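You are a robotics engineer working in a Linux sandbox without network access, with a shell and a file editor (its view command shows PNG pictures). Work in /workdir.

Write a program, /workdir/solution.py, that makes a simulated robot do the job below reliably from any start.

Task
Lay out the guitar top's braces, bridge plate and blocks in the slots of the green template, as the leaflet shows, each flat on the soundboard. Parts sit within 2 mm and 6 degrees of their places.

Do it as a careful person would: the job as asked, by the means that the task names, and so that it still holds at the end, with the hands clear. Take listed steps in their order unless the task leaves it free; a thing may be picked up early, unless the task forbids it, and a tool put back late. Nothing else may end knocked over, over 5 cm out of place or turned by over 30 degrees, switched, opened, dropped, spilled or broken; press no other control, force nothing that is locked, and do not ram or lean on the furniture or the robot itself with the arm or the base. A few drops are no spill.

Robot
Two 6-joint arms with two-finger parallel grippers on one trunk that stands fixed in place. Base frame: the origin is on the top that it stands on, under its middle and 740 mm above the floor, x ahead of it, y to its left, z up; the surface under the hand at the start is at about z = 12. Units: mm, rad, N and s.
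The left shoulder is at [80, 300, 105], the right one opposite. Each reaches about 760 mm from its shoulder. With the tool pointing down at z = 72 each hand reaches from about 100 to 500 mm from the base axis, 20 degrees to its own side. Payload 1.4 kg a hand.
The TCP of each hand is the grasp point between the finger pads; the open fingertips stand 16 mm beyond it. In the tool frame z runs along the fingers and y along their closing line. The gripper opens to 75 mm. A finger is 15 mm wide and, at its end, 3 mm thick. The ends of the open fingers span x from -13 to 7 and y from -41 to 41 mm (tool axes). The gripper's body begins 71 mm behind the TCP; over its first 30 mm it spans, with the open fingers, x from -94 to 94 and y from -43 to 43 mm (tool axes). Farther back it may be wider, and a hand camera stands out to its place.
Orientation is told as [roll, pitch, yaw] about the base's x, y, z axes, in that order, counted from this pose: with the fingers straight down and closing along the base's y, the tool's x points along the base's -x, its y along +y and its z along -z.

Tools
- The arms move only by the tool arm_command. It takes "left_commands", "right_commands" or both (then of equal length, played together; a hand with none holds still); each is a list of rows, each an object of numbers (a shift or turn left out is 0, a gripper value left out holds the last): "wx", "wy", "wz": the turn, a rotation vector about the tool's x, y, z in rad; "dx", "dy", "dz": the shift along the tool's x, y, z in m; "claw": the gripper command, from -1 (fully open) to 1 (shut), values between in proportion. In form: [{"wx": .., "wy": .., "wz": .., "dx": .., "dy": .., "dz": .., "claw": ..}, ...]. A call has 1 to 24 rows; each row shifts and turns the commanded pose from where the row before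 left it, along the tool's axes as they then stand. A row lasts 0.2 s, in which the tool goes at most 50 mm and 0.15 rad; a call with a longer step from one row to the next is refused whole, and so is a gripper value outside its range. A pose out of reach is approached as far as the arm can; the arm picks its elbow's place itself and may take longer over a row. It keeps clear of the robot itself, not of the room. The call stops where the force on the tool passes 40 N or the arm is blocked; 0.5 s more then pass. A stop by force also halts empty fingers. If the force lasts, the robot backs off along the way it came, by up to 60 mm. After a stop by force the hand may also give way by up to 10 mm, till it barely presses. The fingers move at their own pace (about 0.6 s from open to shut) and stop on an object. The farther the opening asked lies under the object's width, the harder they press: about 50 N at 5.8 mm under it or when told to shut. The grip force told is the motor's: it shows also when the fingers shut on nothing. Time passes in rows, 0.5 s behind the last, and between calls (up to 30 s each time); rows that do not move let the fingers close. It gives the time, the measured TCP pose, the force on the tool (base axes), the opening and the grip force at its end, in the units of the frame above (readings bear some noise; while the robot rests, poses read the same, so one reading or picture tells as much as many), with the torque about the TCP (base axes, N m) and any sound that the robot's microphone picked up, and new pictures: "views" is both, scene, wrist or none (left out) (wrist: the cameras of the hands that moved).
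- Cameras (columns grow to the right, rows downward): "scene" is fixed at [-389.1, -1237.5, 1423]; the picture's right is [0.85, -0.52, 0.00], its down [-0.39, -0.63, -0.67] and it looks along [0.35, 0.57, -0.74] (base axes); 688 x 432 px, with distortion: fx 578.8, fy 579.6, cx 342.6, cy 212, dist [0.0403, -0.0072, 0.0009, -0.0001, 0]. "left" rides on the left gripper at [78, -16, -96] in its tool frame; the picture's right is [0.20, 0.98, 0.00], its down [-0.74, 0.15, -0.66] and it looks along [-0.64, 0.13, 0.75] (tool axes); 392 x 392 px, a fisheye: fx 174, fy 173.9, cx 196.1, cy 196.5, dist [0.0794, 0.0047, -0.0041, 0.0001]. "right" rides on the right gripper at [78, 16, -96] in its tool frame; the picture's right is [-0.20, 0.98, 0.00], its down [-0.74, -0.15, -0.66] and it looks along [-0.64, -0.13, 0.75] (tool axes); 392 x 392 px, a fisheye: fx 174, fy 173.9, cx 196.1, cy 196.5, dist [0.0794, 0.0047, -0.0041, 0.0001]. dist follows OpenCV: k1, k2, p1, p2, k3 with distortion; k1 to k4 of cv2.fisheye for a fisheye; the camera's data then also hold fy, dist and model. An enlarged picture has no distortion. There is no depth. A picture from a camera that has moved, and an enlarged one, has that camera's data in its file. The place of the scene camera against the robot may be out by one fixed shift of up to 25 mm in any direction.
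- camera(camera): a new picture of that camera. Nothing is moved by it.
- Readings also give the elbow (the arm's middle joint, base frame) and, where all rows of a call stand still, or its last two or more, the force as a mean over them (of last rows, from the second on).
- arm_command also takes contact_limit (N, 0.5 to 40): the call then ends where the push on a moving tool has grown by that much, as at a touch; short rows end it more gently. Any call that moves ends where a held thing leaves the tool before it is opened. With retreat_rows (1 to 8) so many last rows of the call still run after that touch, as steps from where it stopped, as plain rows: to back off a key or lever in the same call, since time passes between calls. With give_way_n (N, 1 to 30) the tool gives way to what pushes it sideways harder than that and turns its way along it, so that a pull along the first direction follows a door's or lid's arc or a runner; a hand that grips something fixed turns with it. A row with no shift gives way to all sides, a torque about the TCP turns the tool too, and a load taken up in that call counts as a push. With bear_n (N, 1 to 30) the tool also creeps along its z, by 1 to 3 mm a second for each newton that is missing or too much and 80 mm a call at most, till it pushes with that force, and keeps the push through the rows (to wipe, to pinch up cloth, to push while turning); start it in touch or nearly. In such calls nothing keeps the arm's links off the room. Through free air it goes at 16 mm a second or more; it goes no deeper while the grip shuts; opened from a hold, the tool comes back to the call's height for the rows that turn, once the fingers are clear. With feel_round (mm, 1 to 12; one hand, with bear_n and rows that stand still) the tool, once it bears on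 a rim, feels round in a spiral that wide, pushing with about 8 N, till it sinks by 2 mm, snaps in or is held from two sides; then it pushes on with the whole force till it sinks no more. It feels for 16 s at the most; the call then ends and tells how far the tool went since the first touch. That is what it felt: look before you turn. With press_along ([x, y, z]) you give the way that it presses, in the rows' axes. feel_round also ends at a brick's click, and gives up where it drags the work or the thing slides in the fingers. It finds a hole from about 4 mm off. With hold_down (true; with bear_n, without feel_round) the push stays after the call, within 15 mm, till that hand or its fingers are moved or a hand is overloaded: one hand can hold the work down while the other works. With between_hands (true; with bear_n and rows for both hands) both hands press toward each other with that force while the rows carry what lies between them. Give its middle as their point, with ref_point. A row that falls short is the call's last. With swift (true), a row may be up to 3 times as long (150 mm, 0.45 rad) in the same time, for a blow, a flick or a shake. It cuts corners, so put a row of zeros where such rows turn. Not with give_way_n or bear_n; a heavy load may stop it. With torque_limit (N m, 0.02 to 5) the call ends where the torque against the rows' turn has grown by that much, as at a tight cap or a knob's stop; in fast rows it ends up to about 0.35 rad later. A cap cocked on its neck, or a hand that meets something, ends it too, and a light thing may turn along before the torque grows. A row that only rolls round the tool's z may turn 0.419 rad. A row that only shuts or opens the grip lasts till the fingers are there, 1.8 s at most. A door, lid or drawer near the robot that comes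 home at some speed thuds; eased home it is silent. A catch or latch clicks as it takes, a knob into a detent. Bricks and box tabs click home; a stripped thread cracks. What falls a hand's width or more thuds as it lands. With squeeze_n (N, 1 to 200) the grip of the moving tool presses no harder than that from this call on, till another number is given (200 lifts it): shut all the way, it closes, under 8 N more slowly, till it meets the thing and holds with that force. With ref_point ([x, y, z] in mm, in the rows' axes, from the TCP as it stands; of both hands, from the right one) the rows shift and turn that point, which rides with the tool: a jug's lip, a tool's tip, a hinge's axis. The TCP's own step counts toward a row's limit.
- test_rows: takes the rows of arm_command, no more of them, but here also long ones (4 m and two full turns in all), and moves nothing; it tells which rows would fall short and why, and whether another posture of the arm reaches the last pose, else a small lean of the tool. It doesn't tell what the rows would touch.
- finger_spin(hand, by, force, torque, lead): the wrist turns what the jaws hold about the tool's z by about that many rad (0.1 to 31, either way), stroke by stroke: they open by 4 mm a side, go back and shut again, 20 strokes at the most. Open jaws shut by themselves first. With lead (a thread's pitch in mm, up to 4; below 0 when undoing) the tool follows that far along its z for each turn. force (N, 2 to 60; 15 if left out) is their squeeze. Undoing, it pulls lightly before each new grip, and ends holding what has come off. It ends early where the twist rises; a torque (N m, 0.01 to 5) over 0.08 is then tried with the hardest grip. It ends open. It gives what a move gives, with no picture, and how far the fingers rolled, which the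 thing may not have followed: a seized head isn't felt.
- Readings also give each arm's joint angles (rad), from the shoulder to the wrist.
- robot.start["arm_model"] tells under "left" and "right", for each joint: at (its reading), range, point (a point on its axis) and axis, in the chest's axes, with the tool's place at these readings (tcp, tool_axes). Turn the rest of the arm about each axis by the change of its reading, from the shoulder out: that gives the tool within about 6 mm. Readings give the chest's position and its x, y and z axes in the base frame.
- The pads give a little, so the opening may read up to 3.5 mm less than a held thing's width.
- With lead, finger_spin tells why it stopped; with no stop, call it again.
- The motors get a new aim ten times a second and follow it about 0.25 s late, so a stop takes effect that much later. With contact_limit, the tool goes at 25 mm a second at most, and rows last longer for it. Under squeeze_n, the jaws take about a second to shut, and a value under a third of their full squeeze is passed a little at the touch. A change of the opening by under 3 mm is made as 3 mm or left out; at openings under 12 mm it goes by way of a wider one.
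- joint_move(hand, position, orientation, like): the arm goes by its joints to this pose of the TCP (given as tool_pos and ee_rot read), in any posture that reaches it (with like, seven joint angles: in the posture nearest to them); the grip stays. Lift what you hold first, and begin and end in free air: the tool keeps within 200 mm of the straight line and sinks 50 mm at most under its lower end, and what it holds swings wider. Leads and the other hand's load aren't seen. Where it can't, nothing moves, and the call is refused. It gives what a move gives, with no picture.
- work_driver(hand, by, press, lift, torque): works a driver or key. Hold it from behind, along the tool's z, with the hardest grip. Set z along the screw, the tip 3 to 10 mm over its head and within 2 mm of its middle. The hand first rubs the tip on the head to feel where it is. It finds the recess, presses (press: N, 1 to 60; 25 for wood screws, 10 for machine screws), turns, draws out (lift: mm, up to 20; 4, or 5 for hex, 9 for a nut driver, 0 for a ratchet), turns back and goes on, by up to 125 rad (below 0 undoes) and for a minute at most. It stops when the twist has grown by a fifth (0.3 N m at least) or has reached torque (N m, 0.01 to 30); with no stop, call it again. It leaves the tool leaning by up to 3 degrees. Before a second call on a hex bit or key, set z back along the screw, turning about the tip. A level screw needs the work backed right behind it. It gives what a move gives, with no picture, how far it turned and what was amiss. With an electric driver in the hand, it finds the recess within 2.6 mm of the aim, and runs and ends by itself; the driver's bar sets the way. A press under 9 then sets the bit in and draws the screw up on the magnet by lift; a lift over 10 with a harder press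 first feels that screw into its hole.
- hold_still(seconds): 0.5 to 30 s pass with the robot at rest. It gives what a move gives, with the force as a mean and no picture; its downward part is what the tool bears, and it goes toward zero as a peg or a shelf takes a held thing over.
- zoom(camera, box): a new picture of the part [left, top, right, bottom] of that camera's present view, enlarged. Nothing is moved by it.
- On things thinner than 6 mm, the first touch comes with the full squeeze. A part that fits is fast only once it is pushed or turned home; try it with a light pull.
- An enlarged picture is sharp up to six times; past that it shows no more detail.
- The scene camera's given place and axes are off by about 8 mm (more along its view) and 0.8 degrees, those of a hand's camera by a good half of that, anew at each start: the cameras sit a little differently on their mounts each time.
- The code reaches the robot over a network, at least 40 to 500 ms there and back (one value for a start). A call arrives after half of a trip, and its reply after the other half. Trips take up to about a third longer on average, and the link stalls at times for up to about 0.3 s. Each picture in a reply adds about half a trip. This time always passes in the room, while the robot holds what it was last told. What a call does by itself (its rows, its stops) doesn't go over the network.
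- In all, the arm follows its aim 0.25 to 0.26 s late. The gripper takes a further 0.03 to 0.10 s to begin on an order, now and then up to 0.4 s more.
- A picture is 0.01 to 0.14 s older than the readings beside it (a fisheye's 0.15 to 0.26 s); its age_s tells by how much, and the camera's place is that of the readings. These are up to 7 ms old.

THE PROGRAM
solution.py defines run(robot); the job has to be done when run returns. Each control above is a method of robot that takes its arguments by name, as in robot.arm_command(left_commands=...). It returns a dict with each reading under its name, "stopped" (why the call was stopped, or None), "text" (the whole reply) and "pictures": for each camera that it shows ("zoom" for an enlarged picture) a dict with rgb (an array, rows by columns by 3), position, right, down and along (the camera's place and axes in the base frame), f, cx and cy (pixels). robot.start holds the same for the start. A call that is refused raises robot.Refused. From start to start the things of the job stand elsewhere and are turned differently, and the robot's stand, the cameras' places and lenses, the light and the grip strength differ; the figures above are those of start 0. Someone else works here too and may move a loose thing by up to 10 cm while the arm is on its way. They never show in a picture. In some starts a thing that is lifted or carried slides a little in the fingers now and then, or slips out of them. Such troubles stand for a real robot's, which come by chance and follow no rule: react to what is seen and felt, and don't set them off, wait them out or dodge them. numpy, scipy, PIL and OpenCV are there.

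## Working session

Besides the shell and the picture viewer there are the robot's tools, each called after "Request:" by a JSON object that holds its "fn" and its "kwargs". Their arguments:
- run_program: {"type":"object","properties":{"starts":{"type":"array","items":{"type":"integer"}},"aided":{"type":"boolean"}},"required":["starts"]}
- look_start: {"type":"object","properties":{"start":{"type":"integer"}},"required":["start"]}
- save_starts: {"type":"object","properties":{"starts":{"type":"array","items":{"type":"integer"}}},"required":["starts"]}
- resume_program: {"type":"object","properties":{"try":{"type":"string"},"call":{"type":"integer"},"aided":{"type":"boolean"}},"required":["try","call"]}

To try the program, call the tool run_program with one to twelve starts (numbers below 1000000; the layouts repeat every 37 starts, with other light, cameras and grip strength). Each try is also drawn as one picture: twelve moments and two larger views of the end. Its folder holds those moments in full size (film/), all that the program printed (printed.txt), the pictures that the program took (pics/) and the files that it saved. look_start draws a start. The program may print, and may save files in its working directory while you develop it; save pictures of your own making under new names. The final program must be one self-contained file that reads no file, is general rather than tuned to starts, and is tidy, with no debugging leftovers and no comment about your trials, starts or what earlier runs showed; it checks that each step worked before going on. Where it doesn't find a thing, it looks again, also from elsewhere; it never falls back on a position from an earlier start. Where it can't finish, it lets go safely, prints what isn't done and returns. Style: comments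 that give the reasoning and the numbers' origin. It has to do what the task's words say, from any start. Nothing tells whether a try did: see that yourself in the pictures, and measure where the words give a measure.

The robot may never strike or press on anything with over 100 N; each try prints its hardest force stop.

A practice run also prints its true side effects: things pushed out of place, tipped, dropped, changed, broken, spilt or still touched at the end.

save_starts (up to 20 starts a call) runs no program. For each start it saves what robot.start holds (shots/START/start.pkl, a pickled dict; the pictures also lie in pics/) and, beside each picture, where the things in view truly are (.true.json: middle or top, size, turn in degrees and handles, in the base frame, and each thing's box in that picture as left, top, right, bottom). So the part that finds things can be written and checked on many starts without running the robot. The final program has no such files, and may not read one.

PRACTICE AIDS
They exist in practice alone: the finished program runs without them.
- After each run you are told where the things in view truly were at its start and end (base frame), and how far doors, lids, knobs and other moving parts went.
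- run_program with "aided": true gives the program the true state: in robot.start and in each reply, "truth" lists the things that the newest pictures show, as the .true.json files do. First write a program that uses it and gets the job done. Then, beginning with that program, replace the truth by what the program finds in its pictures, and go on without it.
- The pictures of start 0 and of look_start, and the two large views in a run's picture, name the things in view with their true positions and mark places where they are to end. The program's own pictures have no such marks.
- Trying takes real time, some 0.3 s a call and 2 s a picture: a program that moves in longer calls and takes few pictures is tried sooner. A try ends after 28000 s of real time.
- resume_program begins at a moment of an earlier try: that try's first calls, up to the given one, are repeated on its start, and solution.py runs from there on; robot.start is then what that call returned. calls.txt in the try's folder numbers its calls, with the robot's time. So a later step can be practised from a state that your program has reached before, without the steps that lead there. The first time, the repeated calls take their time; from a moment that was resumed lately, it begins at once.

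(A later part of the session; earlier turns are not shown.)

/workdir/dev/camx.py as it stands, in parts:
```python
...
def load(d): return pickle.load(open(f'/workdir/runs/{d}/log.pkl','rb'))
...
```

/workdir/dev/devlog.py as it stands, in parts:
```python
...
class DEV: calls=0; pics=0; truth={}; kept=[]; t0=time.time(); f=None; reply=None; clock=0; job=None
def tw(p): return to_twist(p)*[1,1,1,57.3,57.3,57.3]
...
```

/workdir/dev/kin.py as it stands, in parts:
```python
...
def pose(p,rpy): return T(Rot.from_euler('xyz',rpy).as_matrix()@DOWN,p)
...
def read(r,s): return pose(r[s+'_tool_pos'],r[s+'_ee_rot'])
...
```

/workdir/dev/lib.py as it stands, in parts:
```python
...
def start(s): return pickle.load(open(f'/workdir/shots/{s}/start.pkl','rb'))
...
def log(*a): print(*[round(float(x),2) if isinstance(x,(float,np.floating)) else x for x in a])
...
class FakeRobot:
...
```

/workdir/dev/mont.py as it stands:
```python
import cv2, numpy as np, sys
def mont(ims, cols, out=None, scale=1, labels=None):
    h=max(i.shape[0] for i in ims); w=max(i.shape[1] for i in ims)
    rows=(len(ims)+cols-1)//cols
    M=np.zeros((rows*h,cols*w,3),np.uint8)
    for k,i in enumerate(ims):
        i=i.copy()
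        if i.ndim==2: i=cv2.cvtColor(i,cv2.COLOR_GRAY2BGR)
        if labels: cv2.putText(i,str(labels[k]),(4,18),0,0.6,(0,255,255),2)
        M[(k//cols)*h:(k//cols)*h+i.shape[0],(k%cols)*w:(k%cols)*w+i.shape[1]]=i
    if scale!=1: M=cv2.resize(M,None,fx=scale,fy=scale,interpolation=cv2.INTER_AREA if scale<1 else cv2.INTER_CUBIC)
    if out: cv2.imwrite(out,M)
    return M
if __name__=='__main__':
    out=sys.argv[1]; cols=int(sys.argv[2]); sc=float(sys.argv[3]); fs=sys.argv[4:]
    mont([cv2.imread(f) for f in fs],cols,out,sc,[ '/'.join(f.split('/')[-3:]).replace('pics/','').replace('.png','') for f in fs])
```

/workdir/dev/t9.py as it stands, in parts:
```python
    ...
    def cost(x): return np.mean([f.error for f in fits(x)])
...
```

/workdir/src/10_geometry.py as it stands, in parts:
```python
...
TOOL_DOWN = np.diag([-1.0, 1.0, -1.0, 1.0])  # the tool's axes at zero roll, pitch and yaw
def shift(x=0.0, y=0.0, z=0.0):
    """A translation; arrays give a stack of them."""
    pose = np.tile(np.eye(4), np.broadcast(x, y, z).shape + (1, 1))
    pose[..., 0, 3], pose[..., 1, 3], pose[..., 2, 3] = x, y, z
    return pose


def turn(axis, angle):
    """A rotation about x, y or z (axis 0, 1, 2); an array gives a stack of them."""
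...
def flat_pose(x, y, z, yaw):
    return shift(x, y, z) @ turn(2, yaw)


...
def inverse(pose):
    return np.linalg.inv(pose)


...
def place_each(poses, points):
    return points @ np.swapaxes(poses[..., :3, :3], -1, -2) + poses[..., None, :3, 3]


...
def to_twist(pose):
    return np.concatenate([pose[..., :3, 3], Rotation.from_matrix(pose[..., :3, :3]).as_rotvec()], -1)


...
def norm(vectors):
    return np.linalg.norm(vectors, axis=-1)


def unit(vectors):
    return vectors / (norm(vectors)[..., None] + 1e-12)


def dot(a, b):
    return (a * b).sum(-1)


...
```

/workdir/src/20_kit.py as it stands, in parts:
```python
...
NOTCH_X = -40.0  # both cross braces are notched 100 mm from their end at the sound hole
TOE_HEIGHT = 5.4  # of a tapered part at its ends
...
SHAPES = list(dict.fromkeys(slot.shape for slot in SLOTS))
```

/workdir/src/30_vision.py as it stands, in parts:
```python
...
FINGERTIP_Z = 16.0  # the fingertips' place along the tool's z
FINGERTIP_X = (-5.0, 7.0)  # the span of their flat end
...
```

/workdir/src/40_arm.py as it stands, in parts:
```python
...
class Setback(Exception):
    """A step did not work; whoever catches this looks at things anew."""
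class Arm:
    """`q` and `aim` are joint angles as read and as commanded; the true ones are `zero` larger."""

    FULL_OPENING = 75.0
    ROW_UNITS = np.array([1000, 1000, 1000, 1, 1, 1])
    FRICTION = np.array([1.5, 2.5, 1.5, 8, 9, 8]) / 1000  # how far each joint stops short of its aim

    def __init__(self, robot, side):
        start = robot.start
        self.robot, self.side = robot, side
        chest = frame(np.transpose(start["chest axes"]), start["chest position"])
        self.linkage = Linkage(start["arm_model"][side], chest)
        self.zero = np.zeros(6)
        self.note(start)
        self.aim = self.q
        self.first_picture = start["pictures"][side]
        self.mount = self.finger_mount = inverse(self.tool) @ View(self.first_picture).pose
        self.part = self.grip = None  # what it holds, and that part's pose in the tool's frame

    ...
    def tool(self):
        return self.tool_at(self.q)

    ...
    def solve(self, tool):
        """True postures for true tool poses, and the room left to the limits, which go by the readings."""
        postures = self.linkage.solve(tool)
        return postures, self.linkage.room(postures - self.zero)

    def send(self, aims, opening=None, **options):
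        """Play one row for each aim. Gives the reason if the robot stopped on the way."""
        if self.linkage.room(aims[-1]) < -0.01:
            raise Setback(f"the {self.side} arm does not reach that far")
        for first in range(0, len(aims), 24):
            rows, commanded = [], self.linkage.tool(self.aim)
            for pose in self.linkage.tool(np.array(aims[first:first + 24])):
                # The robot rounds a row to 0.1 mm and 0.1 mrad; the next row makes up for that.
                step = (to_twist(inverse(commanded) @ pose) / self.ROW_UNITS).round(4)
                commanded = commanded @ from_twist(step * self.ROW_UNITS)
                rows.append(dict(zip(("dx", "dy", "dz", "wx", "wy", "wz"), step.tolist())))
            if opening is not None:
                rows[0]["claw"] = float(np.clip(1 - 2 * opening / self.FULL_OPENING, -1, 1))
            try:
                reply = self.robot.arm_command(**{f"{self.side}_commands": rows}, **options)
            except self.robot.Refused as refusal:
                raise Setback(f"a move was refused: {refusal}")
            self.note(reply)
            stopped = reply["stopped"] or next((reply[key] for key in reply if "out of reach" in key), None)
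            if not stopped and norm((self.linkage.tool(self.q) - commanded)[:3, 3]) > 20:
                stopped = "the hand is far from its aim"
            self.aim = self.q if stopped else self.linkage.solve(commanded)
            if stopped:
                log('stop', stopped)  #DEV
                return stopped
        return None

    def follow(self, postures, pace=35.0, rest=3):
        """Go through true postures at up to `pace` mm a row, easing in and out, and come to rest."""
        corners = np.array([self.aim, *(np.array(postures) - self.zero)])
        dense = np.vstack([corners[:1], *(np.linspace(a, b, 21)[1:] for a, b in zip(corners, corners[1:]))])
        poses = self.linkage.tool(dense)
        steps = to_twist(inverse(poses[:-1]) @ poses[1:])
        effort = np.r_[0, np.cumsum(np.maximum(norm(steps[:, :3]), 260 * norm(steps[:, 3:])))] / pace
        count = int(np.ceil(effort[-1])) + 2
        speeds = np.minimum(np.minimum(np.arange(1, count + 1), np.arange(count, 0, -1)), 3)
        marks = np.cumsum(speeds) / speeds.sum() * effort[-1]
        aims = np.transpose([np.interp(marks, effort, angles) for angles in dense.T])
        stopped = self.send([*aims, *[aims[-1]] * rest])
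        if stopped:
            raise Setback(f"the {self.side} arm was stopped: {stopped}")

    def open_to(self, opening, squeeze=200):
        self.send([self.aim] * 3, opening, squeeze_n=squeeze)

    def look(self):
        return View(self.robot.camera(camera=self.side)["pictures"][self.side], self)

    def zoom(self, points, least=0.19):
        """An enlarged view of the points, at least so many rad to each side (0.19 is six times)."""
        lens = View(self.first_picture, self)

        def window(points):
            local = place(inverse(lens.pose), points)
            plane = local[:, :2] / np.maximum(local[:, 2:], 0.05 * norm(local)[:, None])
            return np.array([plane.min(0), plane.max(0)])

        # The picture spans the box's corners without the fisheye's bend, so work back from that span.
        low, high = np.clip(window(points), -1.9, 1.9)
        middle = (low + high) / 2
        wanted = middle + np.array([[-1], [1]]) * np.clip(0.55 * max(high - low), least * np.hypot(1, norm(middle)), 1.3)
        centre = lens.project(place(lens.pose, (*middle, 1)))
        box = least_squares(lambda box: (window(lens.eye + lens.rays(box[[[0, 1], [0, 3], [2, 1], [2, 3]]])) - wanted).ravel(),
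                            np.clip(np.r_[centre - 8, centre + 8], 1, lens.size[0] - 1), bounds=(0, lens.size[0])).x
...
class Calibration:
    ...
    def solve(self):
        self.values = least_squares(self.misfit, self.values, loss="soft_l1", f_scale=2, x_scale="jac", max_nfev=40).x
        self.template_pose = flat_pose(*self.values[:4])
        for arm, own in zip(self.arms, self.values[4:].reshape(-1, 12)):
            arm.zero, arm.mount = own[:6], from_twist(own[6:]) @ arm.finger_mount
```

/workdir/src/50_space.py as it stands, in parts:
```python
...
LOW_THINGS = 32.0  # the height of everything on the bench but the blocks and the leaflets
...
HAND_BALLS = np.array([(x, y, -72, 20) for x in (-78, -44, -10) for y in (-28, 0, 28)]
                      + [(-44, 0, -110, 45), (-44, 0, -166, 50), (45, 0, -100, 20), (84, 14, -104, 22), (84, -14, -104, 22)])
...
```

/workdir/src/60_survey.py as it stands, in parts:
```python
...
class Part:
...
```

View /workdir/view/a.png

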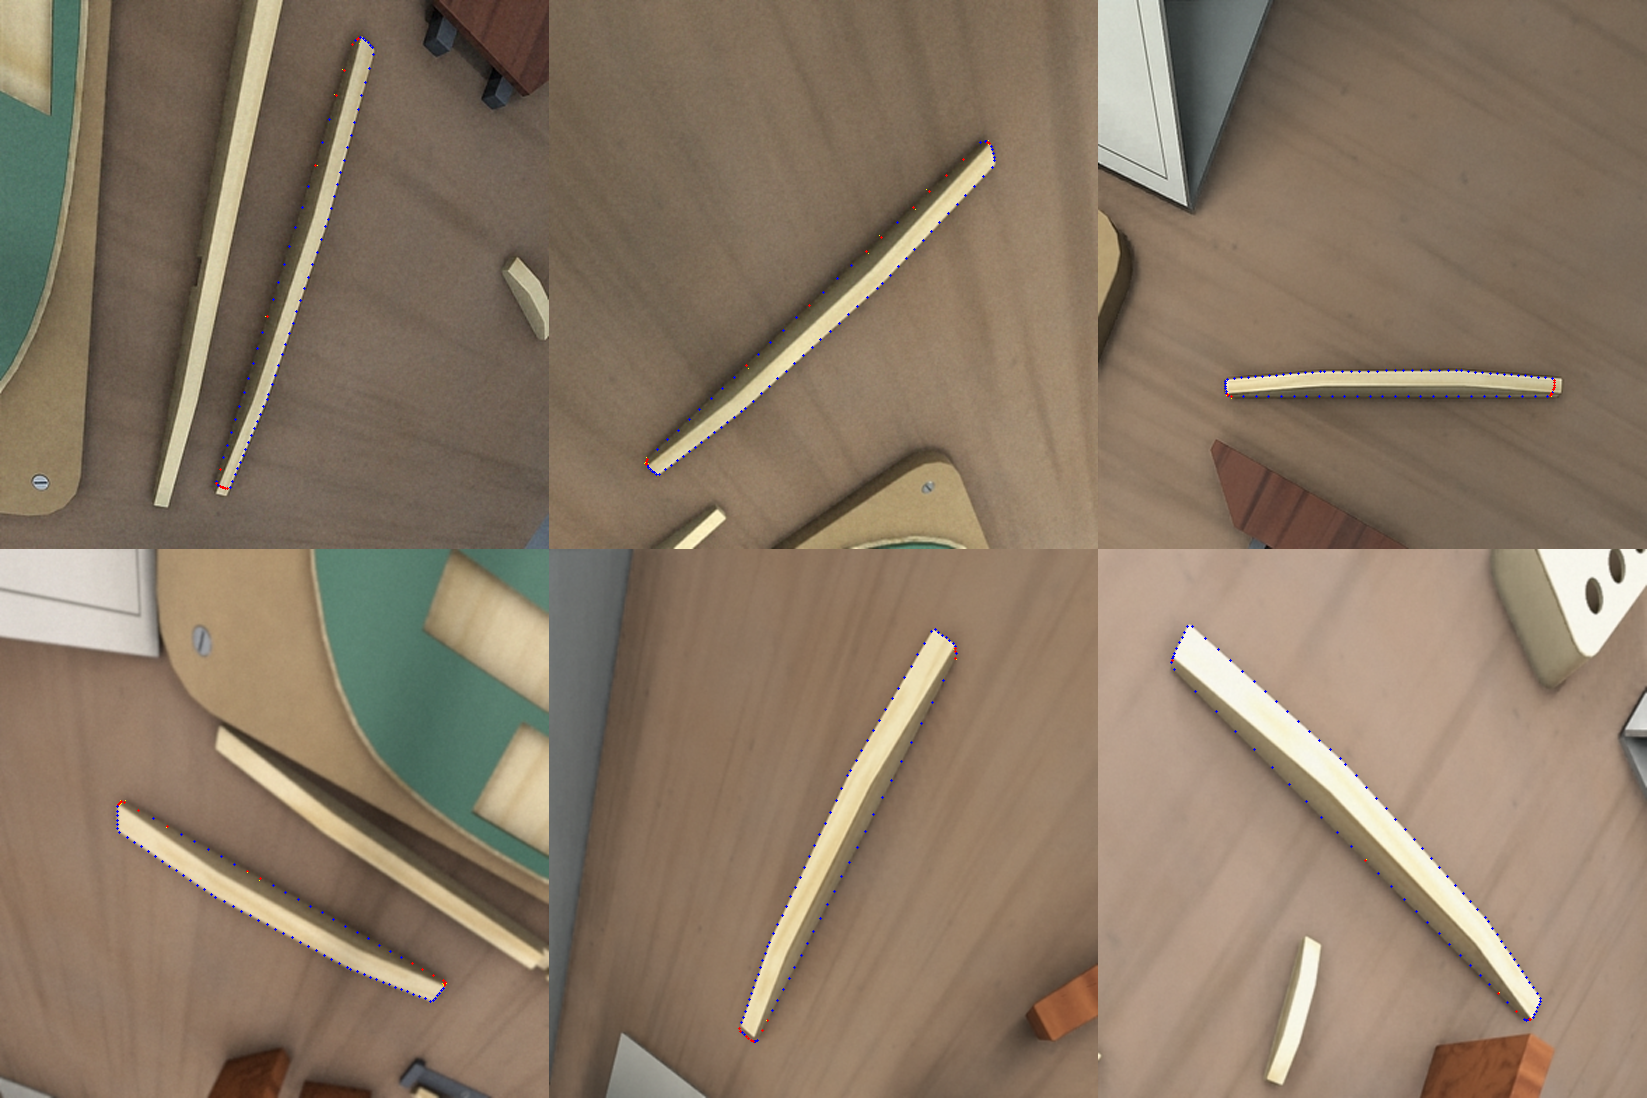

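```bash
cd /workdir/dev; head -c 700 ../shots/4/pics/*scene.true.json; echo; ls ../shots | wc -l; cat > t11.py <<'E'
from lib import *
def all_grips(shape,rolls=(0,)):
    flip,off,pitch,roll=[a.ravel() for a in np.meshgrid([0,np.pi],np.linspace(-1,1,5)*min(30,shape.length*.12),np.radians(np.arange(-20,41,5)),rolls)]
    t=turn(2,flip)@shift(off,0,shape.height*.5)@turn(0,roll)@TOOL_DOWN@turn(1,-pitch)@shift(z=-16)
    return inverse(t),pitch,roll
import collections
C=collections.Counter()
for s in range(37):
    try: st=start(s)
    except Exception: print('no',s); continue
    T={}
    for f in glob.glob(f'../shots/{s}/pics/*.true.json'):
        j=json.load(open(f)); j=j if isinstance(j,list) else j['things']
        for t in j:
            if 'centre' in t: T[t['name'],tuple(t['centre'])]=t
    arms=[Arm(FakeRobot(st),x) for x in('left','right')]
    out=[];n=0
    for t in T.values():
        sh=[x for x in SHAPES if x.name==t['name']]
        if not sh: continue
        sh=sh[0]; n+=1; pose=flat_pose(*t['centre'][:2],max(0,t['centre'][2]-sh.height/2),np.radians(t['yaw'])+(np.pi/2 if sh.wood=='red' else 0))
        g,p,r=all_grips(sh,np.radians([0,-10,10,-20,20,-30,30])); best=None
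        ok=np.zeros(len(g),bool)
        for a in arms: ok|=(a.solve(pose@inverse(g))[1]>.08)&(a.solve(shift(z=40)@pose@inverse(g))[1]>.03)
        c=np.where(ok,abs(p)+10*abs(r),99); i=c.argmin()
        C[(round(np.degrees(p[i])),round(abs(np.degrees(r[i])))) if c[i]<99 else None]+=1
        if c[i]>.3 or (c[i]>0 and sh.height<8): out.append(f"{sh.name}:{np.degrees(p[i]):.0f}/{np.degrees(r[i]):.0f}" if c[i]<99 else sh.name+':NONE')
    if out or n!=13: print(s,n,out)
print(C)
E
python t11.py
```

```text
{"time_s": 0.0, "things": [{"name": "lower cross brace", "centre": [260.0, 55.0, 8.0], "size": [280.0, 8.0, 16.0], "yaw": -13.0, "tilt": 0, "foot_top_z": [0.0, 16.0], "box": [253, 166, 327, 197]}, {"name": "upper cross brace", "centre": [40.0, -531.0, 8.0], "size": [280.0, 8.0, 16.0], "yaw": 102.0, "tilt": 0, "foot_top_z": [0.0, 16.0], "box": [320, 311, 402, 368]}, {"name": "transverse bar", "centre": [475.0, 121.0, 8.0], "size": [190.0, 12.0, 16.0], "yaw": 3.0, "tilt": 0, "foot_top_z": [0.0, 16.0], "box": [306, 127, 346, 156]}, {"name": "flat brace", "centre": [160.0, 154.0, 7.0], "size": [140.0, 15.0, 6.0], "yaw": 12.0, "tilt": 42, "foot_top_z": [0.0, 14.0], "box": [235, 166, 265, 193]}, {
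40
0 13 ['bridge plate:5/0']
1 13 ['transverse bar:40/20', 'flat brace:5/0', 'long finger brace:35/-10', 'end block:-15/30']
2 13 ['long tone bar:0/10', 'long finger brace:30/0', 'short finger brace:40/10', 'bridge plate:25/0']
3 13 ['upper cross brace:0/-30', 'bridge plate:5/0']
5 13 ['long tone bar:NONE', 'bridge plate:25/0']
6 13 ['upper cross brace:-10/-10', 'short finger brace:30/0', 'bridge plate:5/0', 'neck block:35/0']
7 13 ['long finger brace:0/-30', 'bridge plate:25/0', 'end block:20/0']
8 13 ['lower cross brace:0/20', 'bridge plate:5/0']
9 13 ['long finger brace:40/0']
10 13 ['bridge plate:5/0']
11 13 ['short finger brace:20/0', 'bridge plate:5/0']
12 11 ['short finger brace:35/0']
13 13 ['long finger brace:25/-20', 'bridge plate:5/0', 'neck block:35/0']
14 13 ['short finger brace:0/-20', 'bridge plate:5/0']
15 13 ['short finger brace:35/0', 'bridge plate:25/0']
16 13 ['long finger brace:30/0', 'bridge plate:5/0']
17 13 ['bridge plate:5/0', 'neck block:30/0', 'end block:0/-10']
18 12 ['short tone bar:30/0']
19 13 ['transverse bar:0/-10', 'long tone bar:20/0', 'short finger brace:0/10', 'bridge plate:5/0']
21 13 ['long tone bar:40/0', 'short finger brace:20/0', 'bridge plate:25/0']
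22 13 ['long finger brace:25/0', 'short finger brace:0/-20', 'bridge plate:25/0', 'neck block:40/-10']
23 13 ['short tone bar:0/-20', 'long finger brace:NONE', 'short finger brace:40/0', 'bridge plate:25/0', 'end block:-20/0']
24 13 ['bridge plate:5/0', 'end block:0/10']
25 13 ['short finger brace:30/0', 'bridge plate:5/0', 'neck block:40/0', 'end block:0/10']
26 13 ['short tone bar:-5/10', 'short finger brace:35/0', 'bridge plate:5/0']
27 13 ['long tone bar:0/30', 'long finger brace:NONE', 'bridge plate:25/0']
28 13 ['long finger brace:-20/20', 'bridge plate:5/0', 'neck block:40/0']
29 13 ['long finger brace:0/10', 'bridge plate:5/0']
30 13 ['long finger brace:20/0', 'bridge plate:5/0']
32 12 []
34 13 ['bridge plate:5/0', 'neck block:40/-20']
36 13 ['long finger brace:35/30', 'bridge plate:35/10', 'neck block:-20/10', 'end block:25/0']
Counter({(0, 0): 354, (5, 0): 32, (15, 0): 12, (10, 0): 11, (25, 0): 10, (0, 10): 7, (30, 0): 6, (35, 0): 5, (20, 0): 5, (40, 0): 5, (0, 20): 4, (0, 30): 3, None: 3, (-10, 0): 3, (40, 20): 2, (35, 10): 2, (40, 10): 2, (-15, 0): 2, (-15, 30): 1, (-10, 10): 1, (25, 20): 1, (-5, 0): 1, (-20, 0): 1, (-5, 10): 1, (-20, 20): 1, (35, 30): 1, (-20, 10): 1})
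```

```bash
cd /workdir/dev; cat >> lib.py <<'E'
def truth_of(s):
    T={}
    for f in glob.glob(f'/workdir/shots/{s}/pics/*.true.json'):
        for t in json.load(open(f))['things']:
            if 'centre' in t: T[t['name'],tuple(t['centre'])]=t
    return list(T.values())
E
cat >> devlog.py <<'E'
def true_parts(truth):
    out=[]
    for t in truth:
        for s in SHAPES:
            if s.name==t['name']:
                out.append(Part(s,flat_pose(*t['centre'][:2],max(0,t['centre'][2]-s.height/2),np.radians(t['yaw'])+(np.pi/2 if s.wood=='red' else 0)))); out[-1].truth=t
    return out
E
cat > t12.py <<'E'
from lib import *
exec(open('t11.py').read().split('import collections')[0])
arms=[Arm(FakeRobot(start(0)),x) for x in('left','right')]; L=arms[0].linkage; print(L.lengths,L.wrist_in_tool,L.foot,L.shoulder[:3,3])
for z in (3,45):
  print(z,[(t,*np.arange(50,800,5)[np.flatnonzero(arms[0].solve(shift(L.foot[0]+np.arange(50,800,5),300,z)@TOOL_DOWN@turn(1,-np.radians(t))@shift(z=-16))[1]>.05)[[0,-1]]].tolist()) for t in (-20,0,10,20,30,40,50,60)])
out=[]
for s in range(37):
    arms=[Arm(FakeRobot(start(s)),x) for x in('left','right')]
    for P in true_parts(truth_of(s)):
        sh,pose=P.shape,P.pose
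        g,p,r=all_grips(sh); ok=np.zeros(len(g),bool)
        for a in arms: ok|=(a.solve(pose@inverse(g))[1]>.08)&(a.solve(shift(z=40)@pose@inverse(g))[1]>.03)
        ok&=abs(p)<(.62 if sh.height>8 else .2)
        if not ok.any():
            d=min((pose[:3,3]-a.linkage.foot for a in arms),key=norm)
            out.append((int(norm(d)),f"{s}:{sh.name} {norm(d):.0f} {np.degrees(np.arccos(abs(dot(unit(d),pose[:3,0])))):.0f}°"))
print('; '.join(x[1] for x in sorted(out)))
E
python t12.py
```

```text
[264.06 252.2   74.01] [ -44.02    0.01 -166.26] [ 60.  299.9   0. ] [ 20.    0.  105.2]
3 [(-20, 50, 335), (0, 50, 460), (10, 50, 500), (20, 50, 550), (30, 70, 595), (40, 120, 640), (50, 170, 685), (60, 295, 720)]
45 [(-20, 50, 290), (0, 50, 435), (10, 50, 485), (20, 50, 535), (30, 55, 580), (40, 100, 630), (50, 150, 675), (60, 195, 715)]
17:end block 463 89°; 29:long finger brace 517 76°; 19:short finger brace 528 72°; 24:end block 527 77°; 25:end block 528 79°; 15:bridge plate 535 42°; 21:bridge plate 535 42°; 22:bridge plate 535 42°; 23:bridge plate 535 42°; 27:bridge plate 535 42°; 5:bridge plate 535 42°; 7:bridge plate 535 42°; 19:transverse bar 537 79°; 22:neck block 545 79°; 14:short finger brace 547 87°; 2:bridge plate 549 32°; 2:long tone bar 553 67°; 8:lower cross brace 556 81°; 23:short tone bar 559 80°; 26:short tone bar 561 67°; 9:long finger brace 564 52°; 36:neck block 565 68°; 6:upper cross brace 575 63°; 22:short finger brace 591 64°; 1:long finger brace 592 57°; 23:short finger brace 594 32°; 25:neck block 604 62°; 2:short finger brace 605 55°; 13:long finger brace 611 56°; 36:bridge plate 613 36°; 21:long tone bar 618 26°; 28:neck block 618 5°; 3:upper cross brace 618 74°; 7:long finger brace 627 85°; 28:long finger brace 632 59°; 27:long tone bar 636 71°;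 34:neck block 640 29°; 1:end block 654 60°; 1:transverse bar 657 47°; 5:long tone bar 661 79°; 36:long finger brace 661 43°; 23:long finger brace 682 77°; 27:long finger brace 684 8°
```

```bash
cd /workdir; python - <<'E'
s=open('src/40_arm.py').read()
a=s.index('    def follow('); b=s.index('    def open_to(')
s=s[:a]+'''    def follow(self, postures, pace=35.0, rest=3):
        """Go through true postures at up to `pace` mm a row, easing in and out, and come to rest."""
        corners = np.array([self.goal, *(np.array(postures) - self.zero)])
        dense = np.vstack([corners[:1], *(np.linspace(a, b, 21)[1:] for a, b in zip(corners, corners[1:]))])
        poses = self.linkage.tool(dense)
        steps = to_twist(inverse(poses[:-1]) @ poses[1:])
        effort = np.r_[0, np.cumsum(np.maximum(norm(steps[:, :3]) / pace, norm(steps[:, 3:]) / (0.03 + pace / 340)))]
        count = int(np.ceil(effort[-1])) + 2
        speeds = np.minimum(np.minimum(np.arange(1, count + 1), np.arange(count, 0, -1)), 3)
        marks = np.cumsum(speeds) / speeds.sum() * effort[-1]
        aims, lead = [], self.aim - self.goal
        for goal in np.transpose([np.interp(marks, effort, angles) for angles in dense.T]):
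            # Each joint is aimed ahead by what its friction holds it back.
            lead = np.clip(lead + 10 * (goal - self.goal), -self.FRICTION, self.FRICTION)
            self.goal = goal
            aims.append(goal + lead)
        stopped = self.send([*aims, *[aims[-1]] * rest])
        if stopped:
            raise Setback(f"the {self.side} arm was stopped: {stopped}")

    def glide(self, *tools, pace=12.0, rest=1):
        """Go through true tool poses that lie near each other."""
        self.follow(self.solve(np.array(tools))[0], pace, rest)
        log('glide off', tw(inverse(tools[-1]) @ self.tool), 'dq', (1000 * (self.q - self.goal)).round(1), 'F', self.force)  #DEV

    def lower(self, tool, depth, push=4.0):
        """Come down to a pose, then go on by steps till the hand bears on something. Tells whether it does."""
        self.glide(tool, pace=6)
        free = self.force[2]
        for sunk in np.arange(1.5, depth + 1.5, 1.5):
            self.glide(shift(z=-sunk) @ tool)
            if self.force[2] - free > push:
                return True
        return False

'''+s[b:]
s=s.replace('''    """`q` and `aim` are joint angles as read and as commanded; the true ones are `zero` larger."""''','''    """`q`, `goal` and `aim` are joint angles as read, wanted and commanded; true ones are `zero` larger."""''')
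s=s.replace("        self.aim = self.q\n        self.first_picture","        self.aim = self.goal = self.q\n        self.first_picture")
s=s.replace('''            self.aim = self.q if stopped else self.linkage.solve(commanded)
            if stopped:
''','''            self.aim = self.linkage.solve(commanded)
            if stopped:
                self.aim = self.goal = self.q
''')
open('src/40_arm.py','w').write(s)
E
cat > src/55_grasps.py <<'E'


# ----------------------------------------------------------------------------------------------
# Grasps
# ----------------------------------------------------------------------------------------------

GRASP = np.dtype([("tool", float, (4, 4)),  # the tool's pose in the part's frame before the fingers shut
                  ("grip", float, (4, 4)),  # the part's pose in the tool's frame after that
                  ("opening", float), ("tips", float),  # the fingertips' height over the part's underside
                  ("cost", float), ("square", bool)])


def grasps_of(shape, square):
    """Ways to take a part across its width, best first.

    A square grasp meets both sides flat and leaves free what goes into the slot. The others reach
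    farther: the hand rolls over the part or stands askew to it, and the squeeze turns it straight.
    """
    thin, tall = shape.height < 8, shape.height > LOW_THINGS
    span = max(0, shape.length / 2 - 30) * (0.6 if square else 0.8)
    pitches = np.arange(-8, 9, 4) if square and thin else np.arange(-20, 56, 5)
    rolls = [0] if square else [-6, 0, 6] if thin else np.arange(-40, 41, 8)
    skews = [0] if square or shape.width > 15 else np.arange(-50, 51, 10)
    flip, offset, pitch, roll, skew = (values.ravel() for values in np.meshgrid(
        (0, np.pi), np.unique(np.linspace(-span, span, 13 if square else 5)), *map(np.radians, (pitches, rolls, skews))))
    tips = shape.height - 25 if tall else min(shape.height / 2, 6.5) if square else 0.0
    overlap = shape.height - tips - 3
    gap = (shape.width * np.cos(roll) + overlap * abs(np.sin(roll))) / np.cos(skew) + 2 * overlap * abs(np.tan(skew))
    opening = gap + np.where((roll == 0) | tall, 13, 6)
    # The middle between the fingertips lies over the lowest corner of a tip by this much:
    height = tips + 6 * abs(np.sin(pitch)) * np.cos(roll) + (not tall) * (opening / 2 + 3) * abs(np.sin(roll))
    over = shape.height - height
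    hand = TOOL_DOWN @ turn(1, -pitch) @ shift(-np.mean(FINGERTIP_X), 0, -FINGERTIP_Z)
    depth = over * np.cos(roll) - (shape.width - over * abs(np.tan(roll))) / 2 * abs(np.sin(roll))
    grasps = np.recarray(len(flip), GRASP)
    grasps.tool = turn(2, flip) @ shift(offset) @ turn(2, skew) @ shift(0, over / 2 * np.tan(roll), height) @ turn(0, roll) @ hand
    grasps.grip = inverse(turn(2, flip) @ shift(offset, 0, shape.height - depth) @ hand)
    grasps.opening, grasps.tips, grasps.square = opening, tips, square
    # The camera should see the end that points its way; its view ends 0.36 rad off the tool's z.
    end = place_each(grasps.grip @ turn(2, flip), np.array([[-shape.length / 2, 0, 0]]))[:, 0] - (78, 0, -96)
    unseen = np.maximum(np.arctan2(end[:, 0], end[:, 2]) - 0.33, 0)
    grasps.cost = (3 * pitch ** 2 + (offset / 50) ** 2 + 30 * square * unseen
                   + 150 / min(shape.height - 6, 16) * roll ** 2 + shape.length / 15 * skew ** 2)
    along = offset * np.cos(flip)
    top = np.interp(shape.length / 2 - abs(along), (0, shape.taper + 1e-6), (TOE_HEIGHT, shape.height))
    usable = (opening < 70) & (depth + 4 * abs(np.sin(pitch)) - shape.height + top > (1.5 if thin else 3.5))
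    if shape.notch:
        usable &= abs(along - NOTCH_X) > 17
    return grasps[usable][np.argsort(grasps.cost[usable], kind="stable")]
E
cd dev; cat > t13.py <<'E'
from lib import *
G={}
for sh in SHAPES:
    t=time.time(); G[sh]=[grasps_of(sh,True),grasps_of(sh,False)]; print(sh.name,[len(g) for g in G[sh]],round(time.time()-t,2),end='; ')
print()
out=[]
for s in range(37):
    arms=[Arm(FakeRobot(start(s)),x) for x in('left','right')]
    for P in true_parts(truth_of(s)):
        sh,pose=P.shape,P.pose
        for g in G[sh]:
            ok=np.zeros(len(g),bool); tools=pose@g.tool
            for a in arms: ok|=(a.solve(tools)[1]>.05)&(a.solve(tools@shift(z=-30))[1]>.03)
            ok&=(place_each(tools,HAND_BALLS[:,:3])[...,2]-HAND_BALLS[:,3]).min(1)>8
            if ok.any(): break
        if not ok.any() or not g[0].square:
            d=min((pose[:3,3]-a.linkage.foot for a in arms),key=norm); i=ok.argmax(); y=g.tool[i][:3,1]
            out.append((int(norm(d)),f"{s}:{sh.name} {norm(d):.0f} "+(f"p{np.degrees(np.arccos(-g.grip[i][2,2])):.0f} r{np.degrees(np.arcsin(abs(y[2]))):.0f} s{np.degrees(np.arctan(abs(y[0]/y[1]))):.0f}" if ok.any() else 'NONE')))
print('; '.join(x[1] for x in sorted(out)))
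E
python t13.py; cat layouts.py | head -30
```

```text
flat brace [130, 5280] 0.01; bridge plate [130, 160] 0.0; lower cross brace [320, 10432] 0.03; upper cross brace [320, 10432] 0.02; long finger brace [32, 2104] 0.0; short finger brace [32, 2104] 0.0; long tone bar [416, 11500] 0.02; short tone bar [416, 12220] 0.02; transverse bar [416, 10464] 0.02; neck block [32, 352] 0.0; end block [32, 2528] 0.0; 
15:bridge plate 535 p20 r0 s0; 21:bridge plate 535 p20 r0 s0; 22:bridge plate 535 p20 r0 s0; 23:bridge plate 535 p20 r0 s0; 27:bridge plate 535 p20 r0 s0; 5:bridge plate 535 p20 r0 s0; 7:bridge plate 535 p20 r0 s0; 19:transverse bar 537 p0 r8 s0; 14:short finger brace 547 p5 r8 s10; 2:bridge plate 549 p20 r0 s0; 8:lower cross brace 556 p10 r8 s10; 23:short tone bar 559 p10 r8 s10; 26:short tone bar 561 p10 r8 s0; 36:neck block 565 p20 r8 s0; 6:upper cross brace 575 p15 r8 s0; 22:short finger brace 591 p30 r8 s20; 1:long finger brace 592 p30 r8 s10; 2:short finger brace 605 p35 r8 s10; 13:long finger brace 611 p40 r0 s20; 36:bridge plate 613 p40 r0 s0; 3:upper cross brace 618 p20 r16 s10; 7:long finger brace 627 p45 r8 s40; 28:long finger brace 632 p40 r8 s20; 27:long tone bar 636 p15 r24 s0; 1:end block 654 p10 r32 s0; 1:transverse bar 657 p45 r8 s10; 5:long tone bar 661 p40 r24 s20; 36:long finger brace 661 p45 r8 s20; 23:long finger brace 682 NONE; 27:long finger brace 684 NONE
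import json,glob,pickle,numpy as np,cv2
from mont import mont
def truth(s):
    T={}
    for c in ['scene','left','right']:
        j=json.load(open(f'/workdir/shots/{s}/pics/000_{c}.true.json'))
        for t in j['things']:
            T[(t['name'],tuple(t['centre']))]=t
    return list(T.values())
if __name__=='__main__':
  ims=[]
  for s in range(37):
    im=np.full((250,380,3),255,np.uint8)
    P=lambda x,y:(int(180-y/4.2),int(225-x/4.2))
    for y in(300,-300):
        cv2.circle(im,P(60,y),12,(0,0,0),1); cv2.circle(im,P(60,y),int(500/4.2),(200,200,200),1)
    cv2.circle(im,P(0,0),10,(0,0,0),1)
    for t in truth(s):
        a=np.radians(t['yaw']); u=np.array([np.cos(a),np.sin(a)]);v=np.array([-u[1],u[0]]);c=np.array(t['centre'][:2])
        pts=[P(*(c+i*u*t['size'][0]/2+j*v*t['size'][1]/2)) for i,j in((1,1),(1,-1),(-1,-1),(-1,1))]
        n=t['name']
        col={'lower cross brace':(255,0,0),'upper cross brace':(0,0,255),'transverse bar':(0,150,0),'flat brace':(200,0,200),'bridge plate':(0,60,120),'neck block':(0,128,255),'end block':(0,200,255)}.get(n,(0,0,0) if ('brace' in n or 'bar' in n) else (170,170,170))
        cv2.polylines(im,[np.array(pts)],True,col,1)
    ims.append(im)
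  mont(ims,5,'/workdir/view/a.png',1,list(range(37)))
  for s in range(37):
    print(s,[(t['name'][:9],t['tilt'],t['foot_top_z']) for t in truth(s) if (t['tilt'] or t['foot_top_z'][0]>0) and t['name']!='pole piece'], [(t['centre'],t['yaw']) for t in truth(s) if t['name']=='bridge plate'])
```

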